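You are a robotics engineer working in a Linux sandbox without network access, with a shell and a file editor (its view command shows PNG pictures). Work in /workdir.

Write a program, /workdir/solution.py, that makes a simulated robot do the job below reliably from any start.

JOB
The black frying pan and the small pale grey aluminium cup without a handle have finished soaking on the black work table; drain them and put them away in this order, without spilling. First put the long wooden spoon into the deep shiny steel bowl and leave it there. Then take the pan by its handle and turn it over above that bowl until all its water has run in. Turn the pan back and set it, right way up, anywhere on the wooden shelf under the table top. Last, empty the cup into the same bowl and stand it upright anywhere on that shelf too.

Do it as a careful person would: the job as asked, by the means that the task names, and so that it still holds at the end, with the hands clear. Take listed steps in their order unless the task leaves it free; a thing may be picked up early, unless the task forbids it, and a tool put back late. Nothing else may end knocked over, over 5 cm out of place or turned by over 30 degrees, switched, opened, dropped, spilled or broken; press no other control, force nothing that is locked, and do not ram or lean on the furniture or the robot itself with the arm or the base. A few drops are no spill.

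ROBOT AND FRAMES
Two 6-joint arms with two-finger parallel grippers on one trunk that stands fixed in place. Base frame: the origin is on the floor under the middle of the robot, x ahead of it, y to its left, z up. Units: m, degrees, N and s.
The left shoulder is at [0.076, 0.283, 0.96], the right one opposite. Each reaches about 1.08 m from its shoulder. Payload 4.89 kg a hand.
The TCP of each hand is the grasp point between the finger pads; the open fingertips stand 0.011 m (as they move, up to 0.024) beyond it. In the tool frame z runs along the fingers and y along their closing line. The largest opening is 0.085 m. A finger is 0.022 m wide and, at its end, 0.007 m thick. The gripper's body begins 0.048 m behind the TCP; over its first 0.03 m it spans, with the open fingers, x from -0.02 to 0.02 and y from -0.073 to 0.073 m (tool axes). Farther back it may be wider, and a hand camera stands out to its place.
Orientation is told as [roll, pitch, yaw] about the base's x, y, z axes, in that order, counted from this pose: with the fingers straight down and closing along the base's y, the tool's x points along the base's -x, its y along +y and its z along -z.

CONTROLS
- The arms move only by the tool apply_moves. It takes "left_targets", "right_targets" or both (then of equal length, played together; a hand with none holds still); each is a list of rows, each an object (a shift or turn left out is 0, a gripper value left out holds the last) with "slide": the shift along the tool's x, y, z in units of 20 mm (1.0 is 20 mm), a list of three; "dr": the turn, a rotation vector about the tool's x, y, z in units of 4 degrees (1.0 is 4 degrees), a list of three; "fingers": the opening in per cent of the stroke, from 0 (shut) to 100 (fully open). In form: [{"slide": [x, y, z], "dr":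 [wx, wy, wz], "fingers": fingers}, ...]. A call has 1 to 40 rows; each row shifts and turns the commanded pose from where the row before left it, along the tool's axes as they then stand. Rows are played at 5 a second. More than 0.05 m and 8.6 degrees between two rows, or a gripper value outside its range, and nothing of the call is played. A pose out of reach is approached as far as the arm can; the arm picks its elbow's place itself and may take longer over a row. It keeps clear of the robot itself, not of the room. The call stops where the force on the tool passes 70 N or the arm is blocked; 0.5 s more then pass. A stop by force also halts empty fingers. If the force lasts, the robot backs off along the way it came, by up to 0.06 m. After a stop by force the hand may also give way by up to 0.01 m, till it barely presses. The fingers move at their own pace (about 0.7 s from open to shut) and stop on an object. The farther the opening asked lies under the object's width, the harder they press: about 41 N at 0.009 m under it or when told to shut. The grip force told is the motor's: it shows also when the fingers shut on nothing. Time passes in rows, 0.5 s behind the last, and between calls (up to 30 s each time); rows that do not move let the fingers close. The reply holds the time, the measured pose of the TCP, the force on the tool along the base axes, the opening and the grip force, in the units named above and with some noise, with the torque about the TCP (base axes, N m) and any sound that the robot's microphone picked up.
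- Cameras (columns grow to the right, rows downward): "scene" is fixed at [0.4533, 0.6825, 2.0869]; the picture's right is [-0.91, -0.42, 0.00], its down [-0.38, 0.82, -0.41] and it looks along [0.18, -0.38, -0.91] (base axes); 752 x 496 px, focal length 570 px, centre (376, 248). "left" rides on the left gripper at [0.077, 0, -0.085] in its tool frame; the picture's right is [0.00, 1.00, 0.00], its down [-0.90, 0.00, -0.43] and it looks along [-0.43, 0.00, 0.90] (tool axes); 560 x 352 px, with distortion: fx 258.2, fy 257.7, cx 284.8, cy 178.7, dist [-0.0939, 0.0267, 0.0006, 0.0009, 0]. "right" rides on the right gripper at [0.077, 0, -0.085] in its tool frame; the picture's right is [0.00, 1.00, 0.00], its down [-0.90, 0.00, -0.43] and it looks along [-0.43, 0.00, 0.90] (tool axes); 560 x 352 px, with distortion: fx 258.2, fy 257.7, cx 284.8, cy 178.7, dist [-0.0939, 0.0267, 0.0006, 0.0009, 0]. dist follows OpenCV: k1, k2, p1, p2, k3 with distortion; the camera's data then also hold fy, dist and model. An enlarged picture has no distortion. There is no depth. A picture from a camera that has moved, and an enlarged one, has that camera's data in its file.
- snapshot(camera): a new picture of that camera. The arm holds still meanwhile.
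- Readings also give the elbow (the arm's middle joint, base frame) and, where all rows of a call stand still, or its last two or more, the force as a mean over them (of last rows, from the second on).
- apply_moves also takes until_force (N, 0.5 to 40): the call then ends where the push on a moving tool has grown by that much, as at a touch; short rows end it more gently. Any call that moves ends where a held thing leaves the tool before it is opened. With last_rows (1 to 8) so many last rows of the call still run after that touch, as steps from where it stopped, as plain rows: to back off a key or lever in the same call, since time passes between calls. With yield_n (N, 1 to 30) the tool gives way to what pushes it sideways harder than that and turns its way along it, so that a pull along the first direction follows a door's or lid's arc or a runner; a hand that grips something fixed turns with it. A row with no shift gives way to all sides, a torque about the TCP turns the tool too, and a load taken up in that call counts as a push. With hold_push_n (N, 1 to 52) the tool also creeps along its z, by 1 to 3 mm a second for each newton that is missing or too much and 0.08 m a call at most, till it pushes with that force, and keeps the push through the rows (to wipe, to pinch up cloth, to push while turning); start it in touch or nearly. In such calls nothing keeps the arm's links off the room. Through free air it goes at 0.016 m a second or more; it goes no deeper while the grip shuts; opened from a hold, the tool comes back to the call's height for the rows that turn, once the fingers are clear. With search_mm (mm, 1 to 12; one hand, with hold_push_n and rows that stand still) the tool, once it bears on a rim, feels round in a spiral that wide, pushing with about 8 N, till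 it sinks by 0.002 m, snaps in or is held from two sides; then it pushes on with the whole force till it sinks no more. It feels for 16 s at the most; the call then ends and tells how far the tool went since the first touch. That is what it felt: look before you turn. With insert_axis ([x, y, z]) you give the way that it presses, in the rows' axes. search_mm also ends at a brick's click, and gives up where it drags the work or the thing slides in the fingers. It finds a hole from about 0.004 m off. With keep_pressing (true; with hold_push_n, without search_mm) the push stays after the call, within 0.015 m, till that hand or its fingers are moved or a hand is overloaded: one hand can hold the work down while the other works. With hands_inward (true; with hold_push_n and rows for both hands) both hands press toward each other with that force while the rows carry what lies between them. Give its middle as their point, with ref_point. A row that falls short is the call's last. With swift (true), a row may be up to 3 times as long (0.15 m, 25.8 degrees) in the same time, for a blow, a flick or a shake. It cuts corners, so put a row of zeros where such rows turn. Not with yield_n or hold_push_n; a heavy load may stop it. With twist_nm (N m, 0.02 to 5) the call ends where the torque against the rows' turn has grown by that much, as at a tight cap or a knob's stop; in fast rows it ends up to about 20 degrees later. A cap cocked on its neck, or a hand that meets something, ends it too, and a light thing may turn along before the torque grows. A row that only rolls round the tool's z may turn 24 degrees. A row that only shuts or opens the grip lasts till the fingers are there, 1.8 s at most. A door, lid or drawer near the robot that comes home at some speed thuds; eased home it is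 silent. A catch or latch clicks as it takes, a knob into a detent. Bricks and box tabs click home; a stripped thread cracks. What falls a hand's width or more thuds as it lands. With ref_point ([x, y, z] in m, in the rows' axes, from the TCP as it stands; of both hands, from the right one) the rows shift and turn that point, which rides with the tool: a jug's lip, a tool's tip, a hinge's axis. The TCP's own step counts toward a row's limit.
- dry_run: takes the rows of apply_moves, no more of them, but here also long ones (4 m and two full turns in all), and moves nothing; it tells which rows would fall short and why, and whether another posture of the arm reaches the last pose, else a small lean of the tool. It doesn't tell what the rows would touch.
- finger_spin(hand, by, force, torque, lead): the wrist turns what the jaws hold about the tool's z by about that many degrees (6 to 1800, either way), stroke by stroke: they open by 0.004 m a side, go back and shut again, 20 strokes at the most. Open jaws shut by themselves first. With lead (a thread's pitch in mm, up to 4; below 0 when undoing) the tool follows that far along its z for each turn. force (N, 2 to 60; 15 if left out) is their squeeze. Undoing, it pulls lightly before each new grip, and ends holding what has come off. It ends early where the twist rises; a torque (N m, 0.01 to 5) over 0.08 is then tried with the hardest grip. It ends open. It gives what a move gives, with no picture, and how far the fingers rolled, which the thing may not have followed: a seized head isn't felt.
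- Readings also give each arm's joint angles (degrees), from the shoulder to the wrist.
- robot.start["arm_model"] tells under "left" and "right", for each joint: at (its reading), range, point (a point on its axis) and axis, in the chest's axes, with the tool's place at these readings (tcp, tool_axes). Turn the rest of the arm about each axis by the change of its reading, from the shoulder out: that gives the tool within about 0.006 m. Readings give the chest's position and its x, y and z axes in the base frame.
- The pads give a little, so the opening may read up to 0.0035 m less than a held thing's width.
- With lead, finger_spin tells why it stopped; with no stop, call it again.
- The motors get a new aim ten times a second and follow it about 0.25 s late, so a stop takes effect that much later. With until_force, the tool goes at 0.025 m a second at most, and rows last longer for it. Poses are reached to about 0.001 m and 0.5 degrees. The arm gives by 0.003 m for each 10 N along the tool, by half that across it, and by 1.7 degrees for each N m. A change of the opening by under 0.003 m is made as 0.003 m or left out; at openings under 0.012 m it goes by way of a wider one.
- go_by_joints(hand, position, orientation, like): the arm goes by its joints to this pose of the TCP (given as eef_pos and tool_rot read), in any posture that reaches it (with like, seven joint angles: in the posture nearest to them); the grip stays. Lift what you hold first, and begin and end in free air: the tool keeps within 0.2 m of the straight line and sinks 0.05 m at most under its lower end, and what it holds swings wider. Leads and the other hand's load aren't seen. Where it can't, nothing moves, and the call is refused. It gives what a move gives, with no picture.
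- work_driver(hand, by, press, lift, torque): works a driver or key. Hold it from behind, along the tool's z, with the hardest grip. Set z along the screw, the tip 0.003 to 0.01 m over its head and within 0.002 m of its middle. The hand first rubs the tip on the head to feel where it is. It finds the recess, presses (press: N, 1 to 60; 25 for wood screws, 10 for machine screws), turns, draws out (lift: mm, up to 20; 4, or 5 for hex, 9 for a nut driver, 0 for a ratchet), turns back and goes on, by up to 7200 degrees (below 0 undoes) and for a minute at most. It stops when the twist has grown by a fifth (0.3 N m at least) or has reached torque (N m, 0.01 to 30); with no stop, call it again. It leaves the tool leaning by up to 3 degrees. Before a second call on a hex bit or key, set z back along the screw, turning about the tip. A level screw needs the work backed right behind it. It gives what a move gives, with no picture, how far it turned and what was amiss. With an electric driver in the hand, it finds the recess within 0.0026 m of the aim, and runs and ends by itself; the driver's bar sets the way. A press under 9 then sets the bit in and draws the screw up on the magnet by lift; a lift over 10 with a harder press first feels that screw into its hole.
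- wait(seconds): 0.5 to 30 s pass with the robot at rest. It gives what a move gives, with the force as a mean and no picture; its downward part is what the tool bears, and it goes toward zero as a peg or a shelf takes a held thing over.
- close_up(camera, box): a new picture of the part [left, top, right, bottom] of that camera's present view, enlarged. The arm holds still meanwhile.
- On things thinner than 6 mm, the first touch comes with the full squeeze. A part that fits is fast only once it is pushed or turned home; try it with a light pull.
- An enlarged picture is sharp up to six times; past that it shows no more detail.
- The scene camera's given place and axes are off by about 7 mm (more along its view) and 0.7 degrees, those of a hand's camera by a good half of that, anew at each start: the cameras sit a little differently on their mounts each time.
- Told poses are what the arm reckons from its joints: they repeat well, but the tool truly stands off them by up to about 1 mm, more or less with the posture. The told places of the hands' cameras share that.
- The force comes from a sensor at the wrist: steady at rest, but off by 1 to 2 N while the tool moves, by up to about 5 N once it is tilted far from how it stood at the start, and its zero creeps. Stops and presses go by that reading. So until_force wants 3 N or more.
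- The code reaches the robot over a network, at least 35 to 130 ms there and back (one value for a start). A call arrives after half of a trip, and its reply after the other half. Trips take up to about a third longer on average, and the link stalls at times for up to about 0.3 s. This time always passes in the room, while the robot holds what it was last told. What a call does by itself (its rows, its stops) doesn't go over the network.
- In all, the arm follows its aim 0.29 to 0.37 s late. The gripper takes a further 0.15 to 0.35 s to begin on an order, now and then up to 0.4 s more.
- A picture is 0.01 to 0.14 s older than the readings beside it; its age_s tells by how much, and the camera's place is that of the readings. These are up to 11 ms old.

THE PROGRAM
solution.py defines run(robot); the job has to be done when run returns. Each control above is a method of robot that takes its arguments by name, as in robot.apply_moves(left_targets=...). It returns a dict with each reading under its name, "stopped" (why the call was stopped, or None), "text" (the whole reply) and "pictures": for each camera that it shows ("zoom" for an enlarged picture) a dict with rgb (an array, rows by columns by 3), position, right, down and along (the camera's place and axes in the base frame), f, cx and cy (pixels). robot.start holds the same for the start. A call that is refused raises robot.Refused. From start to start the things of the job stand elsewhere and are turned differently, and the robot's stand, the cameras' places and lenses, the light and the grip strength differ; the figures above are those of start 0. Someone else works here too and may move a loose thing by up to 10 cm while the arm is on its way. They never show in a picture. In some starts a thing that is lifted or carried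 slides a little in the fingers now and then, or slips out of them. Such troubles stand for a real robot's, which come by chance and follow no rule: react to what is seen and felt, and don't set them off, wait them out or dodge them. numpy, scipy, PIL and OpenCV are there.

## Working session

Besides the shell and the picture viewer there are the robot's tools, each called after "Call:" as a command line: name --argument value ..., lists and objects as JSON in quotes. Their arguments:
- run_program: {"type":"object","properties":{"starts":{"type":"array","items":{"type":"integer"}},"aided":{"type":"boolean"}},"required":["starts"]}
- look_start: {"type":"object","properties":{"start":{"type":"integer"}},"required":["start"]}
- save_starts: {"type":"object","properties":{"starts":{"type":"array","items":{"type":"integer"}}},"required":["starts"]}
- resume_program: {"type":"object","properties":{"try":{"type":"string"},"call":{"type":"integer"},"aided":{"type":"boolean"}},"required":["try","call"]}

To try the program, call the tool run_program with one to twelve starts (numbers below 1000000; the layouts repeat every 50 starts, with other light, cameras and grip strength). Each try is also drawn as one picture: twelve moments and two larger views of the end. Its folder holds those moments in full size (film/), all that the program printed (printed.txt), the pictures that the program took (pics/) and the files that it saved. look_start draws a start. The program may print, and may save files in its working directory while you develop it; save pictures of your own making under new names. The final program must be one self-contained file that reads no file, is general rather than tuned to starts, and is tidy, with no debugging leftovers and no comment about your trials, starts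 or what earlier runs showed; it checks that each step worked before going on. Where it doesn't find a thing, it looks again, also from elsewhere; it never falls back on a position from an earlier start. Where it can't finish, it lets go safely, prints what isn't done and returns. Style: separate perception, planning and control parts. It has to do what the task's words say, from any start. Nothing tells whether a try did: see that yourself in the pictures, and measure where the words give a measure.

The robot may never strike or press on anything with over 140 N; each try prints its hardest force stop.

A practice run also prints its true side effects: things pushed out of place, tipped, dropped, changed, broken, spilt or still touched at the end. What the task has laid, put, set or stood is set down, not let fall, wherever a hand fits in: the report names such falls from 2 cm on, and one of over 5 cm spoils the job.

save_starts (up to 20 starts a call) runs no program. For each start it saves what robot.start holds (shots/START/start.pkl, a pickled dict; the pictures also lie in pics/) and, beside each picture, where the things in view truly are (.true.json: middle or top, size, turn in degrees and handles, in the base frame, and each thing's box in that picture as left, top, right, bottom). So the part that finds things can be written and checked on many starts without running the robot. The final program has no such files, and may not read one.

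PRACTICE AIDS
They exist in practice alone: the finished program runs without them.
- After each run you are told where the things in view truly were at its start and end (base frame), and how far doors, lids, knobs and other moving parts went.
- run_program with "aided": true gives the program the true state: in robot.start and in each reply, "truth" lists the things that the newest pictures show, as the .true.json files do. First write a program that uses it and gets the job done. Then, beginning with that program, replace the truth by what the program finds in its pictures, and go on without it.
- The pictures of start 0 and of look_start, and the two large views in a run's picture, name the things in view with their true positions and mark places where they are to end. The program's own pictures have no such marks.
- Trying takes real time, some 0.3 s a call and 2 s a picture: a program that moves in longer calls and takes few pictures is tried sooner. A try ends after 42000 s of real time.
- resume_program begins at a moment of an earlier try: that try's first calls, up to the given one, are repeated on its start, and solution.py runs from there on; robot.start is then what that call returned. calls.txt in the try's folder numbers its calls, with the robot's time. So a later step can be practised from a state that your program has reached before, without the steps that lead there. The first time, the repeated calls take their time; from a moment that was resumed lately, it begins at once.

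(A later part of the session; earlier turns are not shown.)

```bash
cd /workdir; wc -l src/*.py dev/base.py dev/trace.py; cat build.sh; cat src/a_head.py src/b_perception.py
```

```text
  160 src/a_head.py
  325 src/b_perception.py
  197 src/c_model.py
  302 src/d_plan.py
  164 src/e_control.py
  390 src/f_job.py
   37 dev/base.py
   49 dev/trace.py
 1624 total
#!/bin/bash
# build.sh final | build.sh dev 'extra python'
cd /workdir; S="src/a_head.py src/b_perception.py src/c_model.py src/d_plan.py src/e_control.py src/f_job.py"
if [ "$1" = final ]; then cat $S | grep -v '\.fit = ' > solution.py; else cat $S dev/base.py <(echo) dev/trace.py <(echo "$2") > solution.py; fi
python3 -m py_compile solution.py
"""Put the spoon into the bowl, drain the pan and the cup into it and stand both on the shelf.

The pan is too heavy for one pinch: it is slid round on the table till both hands reach its handle.
Parts: geometry, perception, planning, control, and the job that joins them.
Poses are 4 x 4 matrices in the base frame; lengths are in m and angles in degrees.
"""
from contextlib import contextmanager
from dataclasses import dataclass
from itertools import islice, product

import cv2
import numpy as np
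from scipy.interpolate import BSpline, PchipInterpolator
from scipy.ndimage import gaussian_filter1d, map_coordinates
from scipy.optimize import least_squares
from scipy.spatial.transform import Rotation

# Measures of the furniture and of the things. A vessel's frame lies in the middle of its rim, z up,
# the pan's x along its handle. The spoon's frame lies at the tip of its head, x along its shaft.
TABLE_TOP, TABLE_THICKNESS = 0.928, 0.04
SHELF_TOP, SHELF_THICKNESS = 0.425, 0.03
SPOON_LENGTH, SPOON_RADIUS = 0.299, 0.006
HANDLE_END, HANDLE_SLOPE = 0.316, 12.0
BOTH = LEFT, RIGHT = 'left', 'right'
SCENE = 'scene'
STROKE = 0.085


@dataclass(frozen=True)
class Vessel:
    name: str
    radius: float
    foot_radius: float
    height: float


PAN = Vessel('pan', 0.140, 0.100, 0.048)
BOWL = Vessel('bowl', 0.085, 0.035, 0.101)
CUP = Vessel('cup', 0.042, 0.020, 0.080)


class Trouble(Exception):
    """A step that can't be done."""


# ================================================================================================
# Geometry
# ================================================================================================
X, Y, Z = np.eye(3)
FINGERS_DOWN = np.diag([-1.0, 1.0, -1.0, 1.0])
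inverse = np.linalg.inv


def shift(x=0.0, y=0.0, z=0.0):
    """Pose of a shift; arrays give arrays of poses."""
    offset = np.stack(np.broadcast_arrays(x, y, z), -1)
    pose = np.tile(np.eye(4), offset.shape[:-1] + (1, 1))
    pose[..., :3, 3] = offset
    return pose


def turn(axis, degrees):
    """Pose of a turn about a unit axis; an array of angles gives an array of poses."""
    return spin(np.multiply.outer(np.radians(degrees), axis))


def spin(rotation_vector):
    pose = np.tile(np.eye(4), np.shape(rotation_vector)[:-1] + (1, 1))
    pose[..., :3, :3] = Rotation.from_rotvec(rotation_vector).as_matrix()
    return pose


CAMERA = shift(0.077, 0, -0.085) @ turn(Y, -25.5) @ turn(Z, 90)


def place(pose):
    return pose[..., :3, 3]


def heading(pose):
    return np.degrees(np.arctan2(pose[..., 1, 0], pose[..., 0, 0]))


def moved(pose, offset):
    """The pose shifted along the base axes."""
    return shift(*offset) @ pose


def carry_points(poses, points):
    return points @ np.swapaxes(poses[..., :3, :3], -1, -2) + poses[..., None, :3, 3]


def unit(vectors):
    return vectors / np.linalg.norm(vectors, axis=-1, keepdims=True)


def ring(radius, z=0.0, count=24):
    angle = np.linspace(0, 2 * np.pi, count, endpoint=False)
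    return np.c_[radius * np.cos(angle), radius * np.sin(angle), np.full(count, z)]


def handle_point(reach):
    """Point on the handle's axis at this distance from the pan's middle, in the pan's frame."""
    return np.array([reach, 0, 0.003 + (reach - 0.185) * np.tan(np.radians(HANDLE_SLOPE))])


def steps(poses):
    """Shifts and rotation vectors (degrees) from each pose to the next, in the axes of the former."""
    change = inverse(poses[:-1]) @ poses[1:]
    return place(change), np.degrees(Rotation.from_matrix(change[:, :3, :3]).as_rotvec())


def difference(a, b):
    """Distance and angle between two poses."""
    return tuple(np.linalg.norm(part) for part in steps(np.array([a, b])))


def straight(start, end):
    """Path from one pose to another. A path maps fractions from 0 to 1 to poses."""
    turn_by = Rotation.from_matrix(end[:3, :3] @ start[:3, :3].T).as_rotvec()

    def path(fractions):
        poses = spin(np.outer(fractions, turn_by)) @ start
        poses[:, :3, 3] = place(start) + np.outer(fractions, place(end) - place(start))
        return poses
    return path


def curve(corners):
    """Function of fractions that runs from the first row to the last and rounds the rows between."""
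    degree = min(2, len(corners) - 1)
    knots = np.r_[[0.0] * degree, np.linspace(0, 1, len(corners) - degree + 1), [1.0] * degree]
    return BSpline(knots, np.array(corners, float), degree)


def rounded(corners):
    """Path along corners of (x, y, z, heading, pitch, roll)."""
    line = curve(corners)

    def path(fractions):
        x, y, z, angle, pitch, roll = line(fractions).T
        return shift(x, y, z) @ turn(Z, angle) @ turn(Y, pitch) @ turn(X, roll)
    return path


def corner(pose, near=0.0):
    """A pose as a corner, with the heading that lies within half a turn of near."""
    roll, pitch, angle = Rotation.from_matrix(pose[:3, :3]).as_euler('xyz', degrees=True)
    return np.r_[place(pose), (angle - near + 180) % 360 - 180 + near, pitch, roll]


def holding(path, grips):
    """The motion (a path for each hand) that takes a gripped thing along a path."""
    return {side: lambda fractions, grip=grip: path(fractions) @ grip for side, grip in grips.items()}


def sampled(path, count=12):
    return path(np.linspace(0, 1, count))


# ================================================================================================
# Perception: the known shape of a thing is laid over the pictures and moved till it fits best
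# ================================================================================================
def blurred(image, sigma):
    return cv2.GaussianBlur(image, (0, 0), sigma)


def edge_map(rgb):
    """Strength of edges and thin lines relative to their surroundings, with their direction as a doubled angle."""
    gy, gx = np.gradient(blurred(np.log(rgb.mean(2) + 15), 0.7))
    (gxy, gxx), gyy = np.gradient(2 * gx), np.gradient(2 * gy, axis=0)
    energy = gx ** 2 + gy ** 2 + gxx ** 2 + gyy ** 2 + 2 * gxy ** 2
    directed = np.dstack([gx ** 2 - gy ** 2 + gxx ** 2 - gyy ** 2, 2 * (gx * gy + gxy * (gxx + gyy))])
    return directed / (energy + blurred(energy, 5) + 1e-4)[..., None]


def tints(rgb):
    """Warmth (red over blue) and hue (0 is red, 1 yellow) of colours, whatever their brightness."""
    red, green, blue = np.moveaxis(np.log(blurred(rgb, 0.6) + 8), 2, 0)
    return red - blue, (green - blue) / np.maximum(red - blue, 0.05)


def wood_map(rgb):
    """How much the colour is that of wood, from 0 to 1."""
    warmth, hue = tints(rgb)
    return np.clip((warmth - 0.15) / 0.35, 0, 1) * np.clip((0.3 - np.abs(hue - 0.57)) / 0.12, 0, 1)


def look_up(image, pixels):
    return cv2.remap(image, pixels, None, cv2.INTER_LINEAR)


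def level_grid(xs, ys, z):
    return np.dstack(np.broadcast_arrays(xs[:, None], ys, z))


class View:
    """A picture in which points of the room can be looked up."""

    def __init__(self, picture, place_error=np.zeros(3)):
        self.picture, self.maps = picture, {}
        self.rgb = picture['rgb'].astype(np.float32)
        self.axes = np.array([picture[name] for name in ('right', 'down', 'along')])
        self.eye = picture['position'] + place_error
        self.free = np.pad(np.ones(np.subtract(self.rgb.shape[:2], 4), np.float32), 2)

    def pixels(self, points):
        local = ((points - self.eye) @ self.axes.T).astype(np.float32)
        depth = np.maximum(local[..., 2], 0.4 * np.linalg.norm(local, axis=-1))
        x, y = local[..., 0] / depth, local[..., 1] / depth
        k1, k2, p1, p2, k3 = self.picture.get('dist', [0] * 5)
        r2 = x * x + y * y
        gain = 1 + r2 * (k1 + r2 * (k2 + r2 * k3))
        u = self.picture['f'] * (x * gain + 2 * p1 * x * y + p2 * (r2 + 2 * x * x))
        v = self.picture.get('fy', self.picture['f']) * (y * gain + 2 * p2 * x * y + p1 * (r2 + 2 * y * y))
        pixels = np.stack([u + self.picture['cx'], v + self.picture['cy']], -1)
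        return np.where(local[..., 2:] > 0, pixels, -1).astype(np.float32)

    def map(self, kind, blur):
        blur = round(2 * np.clip(blur, 0.5, 10)) / 2
        if (kind, blur) not in self.maps:
            self.maps[kind, blur] = blurred(kind(self.rgb), blur)
        return self.maps[kind, blur]

    def scale(self, points):
        """Pixels to the metre at these points."""
        return self.picture['f'] / np.linalg.norm(np.reshape(points, (-1, 3))[::7].mean(0) - self.eye)


class HandView(View):
    """A hand camera's picture, less what the hand's own fingers cover."""

    def __init__(self, picture, opening, mount_error):
        camera = shift(*picture['position'])
        camera[:3, :3] = np.transpose([picture[name] for name in ('right', 'down', 'along')])
        self.tool = camera @ inverse(CAMERA)
        super().__init__(picture, self.tool[:3, :3] @ mount_error)
        gap, tip = opening / 2, 0.024 - 0.013 * (opening / STROKE) ** 2
        finger = list(product((-0.013, 0.013), (gap - 0.003, gap + 0.011), (tip - 0.045, tip + 0.003)))
        linkage = [*product((-0.016, 0.016), (gap, gap + 0.025), (tip - 0.04,)),
                   *product((-0.02, 0.02), (0.01, 0.075), (-0.06,))]
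        for part, side in product((finger, linkage), (1, -1)):
            corners = self.pixels(carry_points(self.tool, np.array(part) * (1, side, 1)))
            cv2.fillConvexPoly(self.free, cv2.convexHull(corners.astype(np.int32)), 0)


class Edges:
    """A shape of short pieces of edge, from lines given as (points, radii). A radius marks one side of a round rod."""

    def __init__(self, *lines):
        self.ends = np.vstack([points[1:] for points, _ in lines])
        self.middles = np.vstack([(points[1:] + points[:-1]) / 2 for points, _ in lines])
        self.radii = np.concatenate([np.broadcast_to(radii, len(points) - 1) for points, radii in lines])[:, None]

    def evidence(self, view, poses, slack):
        """For each pose and piece: how well the picture agrees, and whether it shows that place."""
        points = carry_points(poses, self.middles)
        along = carry_points(poses, self.ends) - points
        if self.radii.any():
            points += self.radii * unit(np.cross(along, points - view.eye))
        pixels = view.pixels(points)
        du, dv = np.moveaxis(view.pixels(points + 0.2 * along) - pixels, -1, 0)
        edges = look_up(view.map(edge_map, slack * view.scale(points)), pixels)
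        agreement = (edges[..., 0] * (dv * dv - du * du) - edges[..., 1] * 2 * du * dv) / (du * du + dv * dv + 1e-9)
        return agreement, look_up(view.free, pixels)


class Wood:
    """A long wooden shape, from its half widths along its x: wood lies just inside its outline, and none outside."""

    def __init__(self, half_widths, length):
        self.points = np.array([(x, side * y) for x, y in half_widths for side in (1, -1)] + [(0, 0), (length, 0)] * 2)
        self.outward = np.array([(0, side) for _ in half_widths for side in (1, -1)] + [(-1, 0), (1, 0)] * 2)

    def evidence(self, view, poses, slack):
        origins, along = place(poses)[:, None], poses[:, None, :3, 0]
        across, scale = unit(np.cross(along, origins - view.eye)), view.scale(place(poses @ shift(SPOON_LENGTH / 2)))
        inner, outer = (view.pixels(origins + along * part[:, :1] + across * part[:, 1:]) for part in (
            self.points - 0.003 * self.outward, self.points + max(0.003, 2.5 / scale) * self.outward))
        wood = view.map(wood_map, max(slack, 0.0015) * scale)
        return look_up(wood, inner) - look_up(wood, outer), look_up(view.free, inner)


def circle(radius, count):
    return ring(radius, 0.0, count)[np.arange(count + 1) % count], 0.0


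def segment(start, end, count):
    return np.linspace(start, end, count + 1), 0.0


def handle_lines():
    """Both sides of the pan's handle, and the step from its bright neck to its black grip."""
    reaches = np.r_[np.linspace(0.144, 0.165, 5), np.linspace(0.175, 0.305, 14)]
    axis = np.array([handle_point(reach) for reach in reaches])
    radii = np.interp(reaches[1:], (0.165, 0.175, 0.26), (0.0095, 0.012, 0.015))
    return (axis, radii), (axis, -radii), segment(axis[4] + (0, -0.008, 0.006), axis[4] + (0, 0.008, 0.006), 4)


RIM_LINES = {PAN: circle(PAN.radius, 72), BOWL: circle(BOWL.radius - 0.0015, 64), CUP: circle(CUP.radius - 0.0005, 48)}
RIMS = {vessel: Edges(line) for vessel, line in RIM_LINES.items()}
HANDLE, WHOLE_PAN = Edges(*handle_lines()), Edges(RIM_LINES[PAN], *handle_lines())
SPOON = Wood([(x, 0.024 * np.sqrt(1 - (x / 0.0425 - 1) ** 2)) for x in np.linspace(0.007, 0.078, 8)]
             + [(x, SPOON_RADIUS) for x in np.linspace(0.1, SPOON_LENGTH - 0.007, 12)], SPOON_LENGTH)
LEAST_FIT = {PAN: 0.17, BOWL: 0.23, CUP: 0.3, HANDLE: 0.12, SPOON: 0.3}
# A thing counts as moved when it lies this far from where it was, and it must fit this much better to be taken so.
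MOVED, DOUBT = 0.015, 0.06


def match(views, shape, poses, slack=0.0):
    """Mean evidence for the shape at each pose; what is hardly in view scores low."""
    scores = []
    for chunk in np.array_split(poses, len(poses) // 4000 + 1):
        agreement, seen = np.swapaxes([shape.evidence(view, chunk, slack) for view in views], 0, 1)
        scores.append((agreement * seen).sum((0, 2)) / (seen.sum((0, 2)) + 0.3 * seen.shape[2]))
    return np.concatenate(scores)


def climb(score, values, spans, slack):
    """Refine values on ever finer grids. score takes rows of values and the slack (m) that the grid leaves."""
    grid = np.array(list(product((0, -1, 1), repeat=len(values)))) * spans
    for scale in 0.65 ** np.arange(8):
        for _ in range(3):
            options = values + grid * scale
            choice = score(options, slack * scale).argmax()
            values = options[choice]
            if choice == 0:
                break
    return values, score(values[None], 0.0)[0]


def peaks(options, scores, apart, count):
    """The best few options that lie apart from each other."""
    scores = scores.copy()
    for _ in range(count):
        if np.isfinite(scores.max()):
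            option = options[scores.argmax()]
            scores[np.linalg.norm(options[:, :2] - option[:2], axis=1) < apart] = -np.inf
            yield option


def mount_error(view):
    """How far a camera sits off its told place, in the tool's axes: told by the pale sides of the open fingers."""
    lines = []
    for side in (1, -1):
        corners = [(0.011, side * (STROKE / 2 + y), z)
                   for y, z in ((0.0014, 0.008), (0.0065, 0.008), (0.0065, -0.0265), (0.0014, -0.0265))]
        lines += [segment(corners[k - 1], corners[k], 3 if k % 2 else 7) for k in range(4)]
    fingers = Edges(*lines)

    def score(errors, slack):
        return fingers.evidence(view, view.tool @ shift(*-errors.T), slack)[0].mean(1)
    errors = np.array(list(product(*(np.arange(-most, most + 1) * 0.001 for most in (10, 10, 14)))))
    error, fit = climb(score, errors[score(errors, 0.0005).argmax()], 0.0006, 0.0004)
    return error if fit > 0.3 else np.zeros(3)


def find_table_edge(view):
    """Where the black table begins, seen from before and above it."""
    xs = view.eye[0] + np.arange(-0.05, 0.3, 0.001)
    pixels = view.pixels(level_grid(xs, view.eye[1] + np.linspace(-0.3, 0.3, 120), TABLE_TOP - TABLE_THICKNESS))
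    profile = np.median(np.log(look_up(view.rgb, pixels).mean(2) + 15), axis=1)
    fall = np.convolve(profile, np.r_[[-1] * 8, [1] * 8] / 8, 'valid') + np.array(
        [np.median(profile[:k + 8]) - np.median(profile[k + 8:]) for k in range(len(xs) - 15)])
    return xs[fall.argmax() + 8] if fall.max() > 0.5 else None


@dataclass(frozen=True)
class Shelf:
    front: float
    right: float
    left: float
    taken: list      # the near right and far left corners of each thing that stands on it


def find_shelf(view):
    """The bare wood under the table, seen from before and above it."""
    xs, ys = view.eye[0] + np.arange(0.15, 0.7, 0.005), view.eye[1] + np.arange(-0.8, 0.8, 0.005)
    pixels = view.pixels(level_grid(xs, ys, SHELF_TOP))
    rgb = blurred(look_up(view.rgb, pixels), 1)
    (warmth, hue), wooden = tints(rgb), wood_map(rgb) > 0.5
    if wooden.mean() < 0.08:
        return None
    bare = (warmth > np.median(warmth[wooden]) - 0.18) & (np.abs(hue - np.median(hue[wooden])) < 0.13)
    bare = cv2.medianBlur(bare.astype(np.uint8), 5) > 0
    first = np.argmax(bare.sum(1) > 0.6 * bare.sum(1).max())
    _, parts, stats, _ = cv2.connectedComponentsWithStats(bare[first + 2:first + 12].astype(np.uint8))
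    columns = np.flatnonzero((parts == 1 + stats[1:, cv2.CC_STAT_AREA].argmax()).mean(0) > 0.7)[2:-2]
    if len(columns) < 80:
        return None
    blocked = (~bare & (look_up(view.free, pixels) > 0.5))[first + 4:, columns]
    _, _, stats, _ = cv2.connectedComponentsWithStats(blocked.astype(np.uint8))
    taken = [((xs[first + 4 + top], ys[columns[left]]), (2.0, ys[columns[left + width - 1]]))
             for left, top, width, _, area in stats[1:] if area > 30 and width > 3]
    lower_edge = (view.eye[2] - SHELF_TOP + SHELF_THICKNESS) / (view.eye[2] - SHELF_TOP)
    return Shelf(view.eye[0] + (xs[first] - view.eye[0]) * lower_edge, ys[columns[0]], ys[columns[-1]], taken)


def looks_white(views, vessel, pose):
    inside = carry_points(pose, np.vstack([ring(vessel.radius * part, 0.0, 12) for part in (0.3, 0.6, 0.85)]))[None]
    for view in views:
        pixels = view.pixels(inside)
        tones = look_up(view.rgb, pixels).mean(2)[look_up(view.free, pixels) > 0.9]
        if len(tones) > 12 and np.median(tones) > 0.8 * np.percentile(view.rgb.mean(2), 90):
            return True
    return False


def find_vessel(views, vessel, guess, reach=0.13):
    """Pose of an upright vessel at the height of the guess and at most reach (x, y) from it, or None."""
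    def poses(values):
        return shift(values[:, 0], values[:, 1], place(guess)[2]) @ turn(Z, values[:, 2:].sum(1))

    def scorer(shape):
        return lambda values, slack: match(views, shape, poses(values), slack)

    def refined(spot):
        values, fit = climb(scorer(RIMS[vessel]), spot, 0.003, 0.002)
        if vessel is PAN and fit > 0.7 * LEAST_FIT[PAN]:
            turns = np.array([[*values, angle] for angle in range(360)])
            angle = turns[scorer(HANDLE)(turns, 0.002).argmax()]
            values, fit = climb(scorer(WHOLE_PAN), angle, (0.002, 0.002, 0.7), 0.0015)
            fit *= scorer(HANDLE)(values[None], 0.0)[0] > LEAST_FIT[HANDLE]
        pose = poses(values[None])[0]
        fit *= not (vessel is BOWL and looks_white(views, vessel, pose))
        return fit - DOUBT * (difference(guess, pose)[0] > MOVED), pose
    spots = place(guess)[:2] + list(product(*(np.arange(-part, part + 1e-6, 0.005) for part in np.ones(2) * reach)))
    fit, pose = max(map(refined, peaks(spots, scorer(RIMS[vessel])(spots, 0.0025), 0.02, 5)), key=lambda entry: entry[0])
    find_vessel.fit = fit
    return pose if fit > LEAST_FIT[vessel] else None


def spoon_poses(values):
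    """Poses for rows of (x, y, z of its middle, heading, rise of its shaft)."""
    return shift(*values[:, :3].T) @ turn(Z, values[:, 3]) @ turn(Y, -values[:, 4]) @ shift(-SPOON_LENGTH / 2)


def fit_spoon(views, guesses):
    """The pose near one of these that fits the spoon best, or None. Height and rise change only for good reason."""
    def refined(guess):
        def score(values, slack):
            return match(views, SPOON, spoon_poses(values), slack) - np.abs(values - guess) @ (0, 0, 3, 0, 0.006)
        return climb(score, guess, (0.004, 0.004, 0.004, 2, 2), 0.003)
    if not len(guesses):
        return None
    guesses = np.c_[place(guesses @ shift(SPOON_LENGTH / 2)), heading(guesses), np.degrees(np.arcsin(guesses[:, 2, 0]))]
    scores = match(views, SPOON, spoon_poses(guesses), 0.003)
    values, fit = max(map(refined, peaks(guesses, scores, 0.015, 3)), key=lambda entry: entry[1])
    fit_spoon.fit = fit
    return spoon_poses(values[None])[0] if fit > LEAST_FIT[SPOON] else None


def find_lying_spoon(views, middle, reach):
    """The spoon across the pan's rim or on the table, with its middle at most reach (x, y) from this place."""
    xs, ys = (centre + np.arange(-part, part + 1e-6, 0.005) for centre, part in zip(middle, np.ones(2) * reach))
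    spots = []
    for z in (TABLE_TOP + PAN.height + 0.009, TABLE_TOP + 0.008):
        points = level_grid(xs, ys, z)
        thin = np.max([look_up(view.map(wood_map, 0.5) - view.map(wood_map, 0.012 * view.scale(points)), view.pixels(points))
                       for view in views], axis=0)
        spots += list(points[thin > 0.2])
    values = np.array([(*spot, angle, 0) for spot in spots for angle in range(0, 360, 4)])
    return fit_spoon(views, spoon_poses(values)) if spots else None


def find_spoon_in_bowl(views, bowl):
    angles, rises = np.array(list(product(np.arange(0.0, 360, 3), (38, 44, 50)))).T
    spoon = fit_spoon(views, shift(*place(bowl)) @ turn(Z, angles) @ shift(-0.033, 0, 0.012 - BOWL.height) @ turn(Y, -rises))
    tip = None if spoon is None else place(spoon) - place(bowl)
    return spoon if spoon is not None and np.hypot(*tip[:2]) < 0.07 and tip[2] < -0.04 else None


def grip_now(views, shape, tool, grip):
    """The grip as it is after the thing may have slid or swung between the pads."""
    def poses(values):
        return tool @ shift(values[:, 0], 0, values[:, 1]) @ turn(Y, values[:, 2]) @ inverse(grip)

    def score(values, slack):
        return match(views, shape, poses(values), slack) - np.abs(values) @ (3, 3, 0.003)
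    options = np.array(list(product(np.arange(-9, 10) * 0.004, np.arange(-5, 6) * 0.004, np.arange(-12, 13) * 3.0)))
    values, fit = climb(score, options[score(options, 0.002).argmax()], (0.002, 0.002, 1.5), 0.0015)
    grip_now.fit = fit, values
    return inverse(poses(values[None])[0]) @ tool if fit > 0.25 else grip
```

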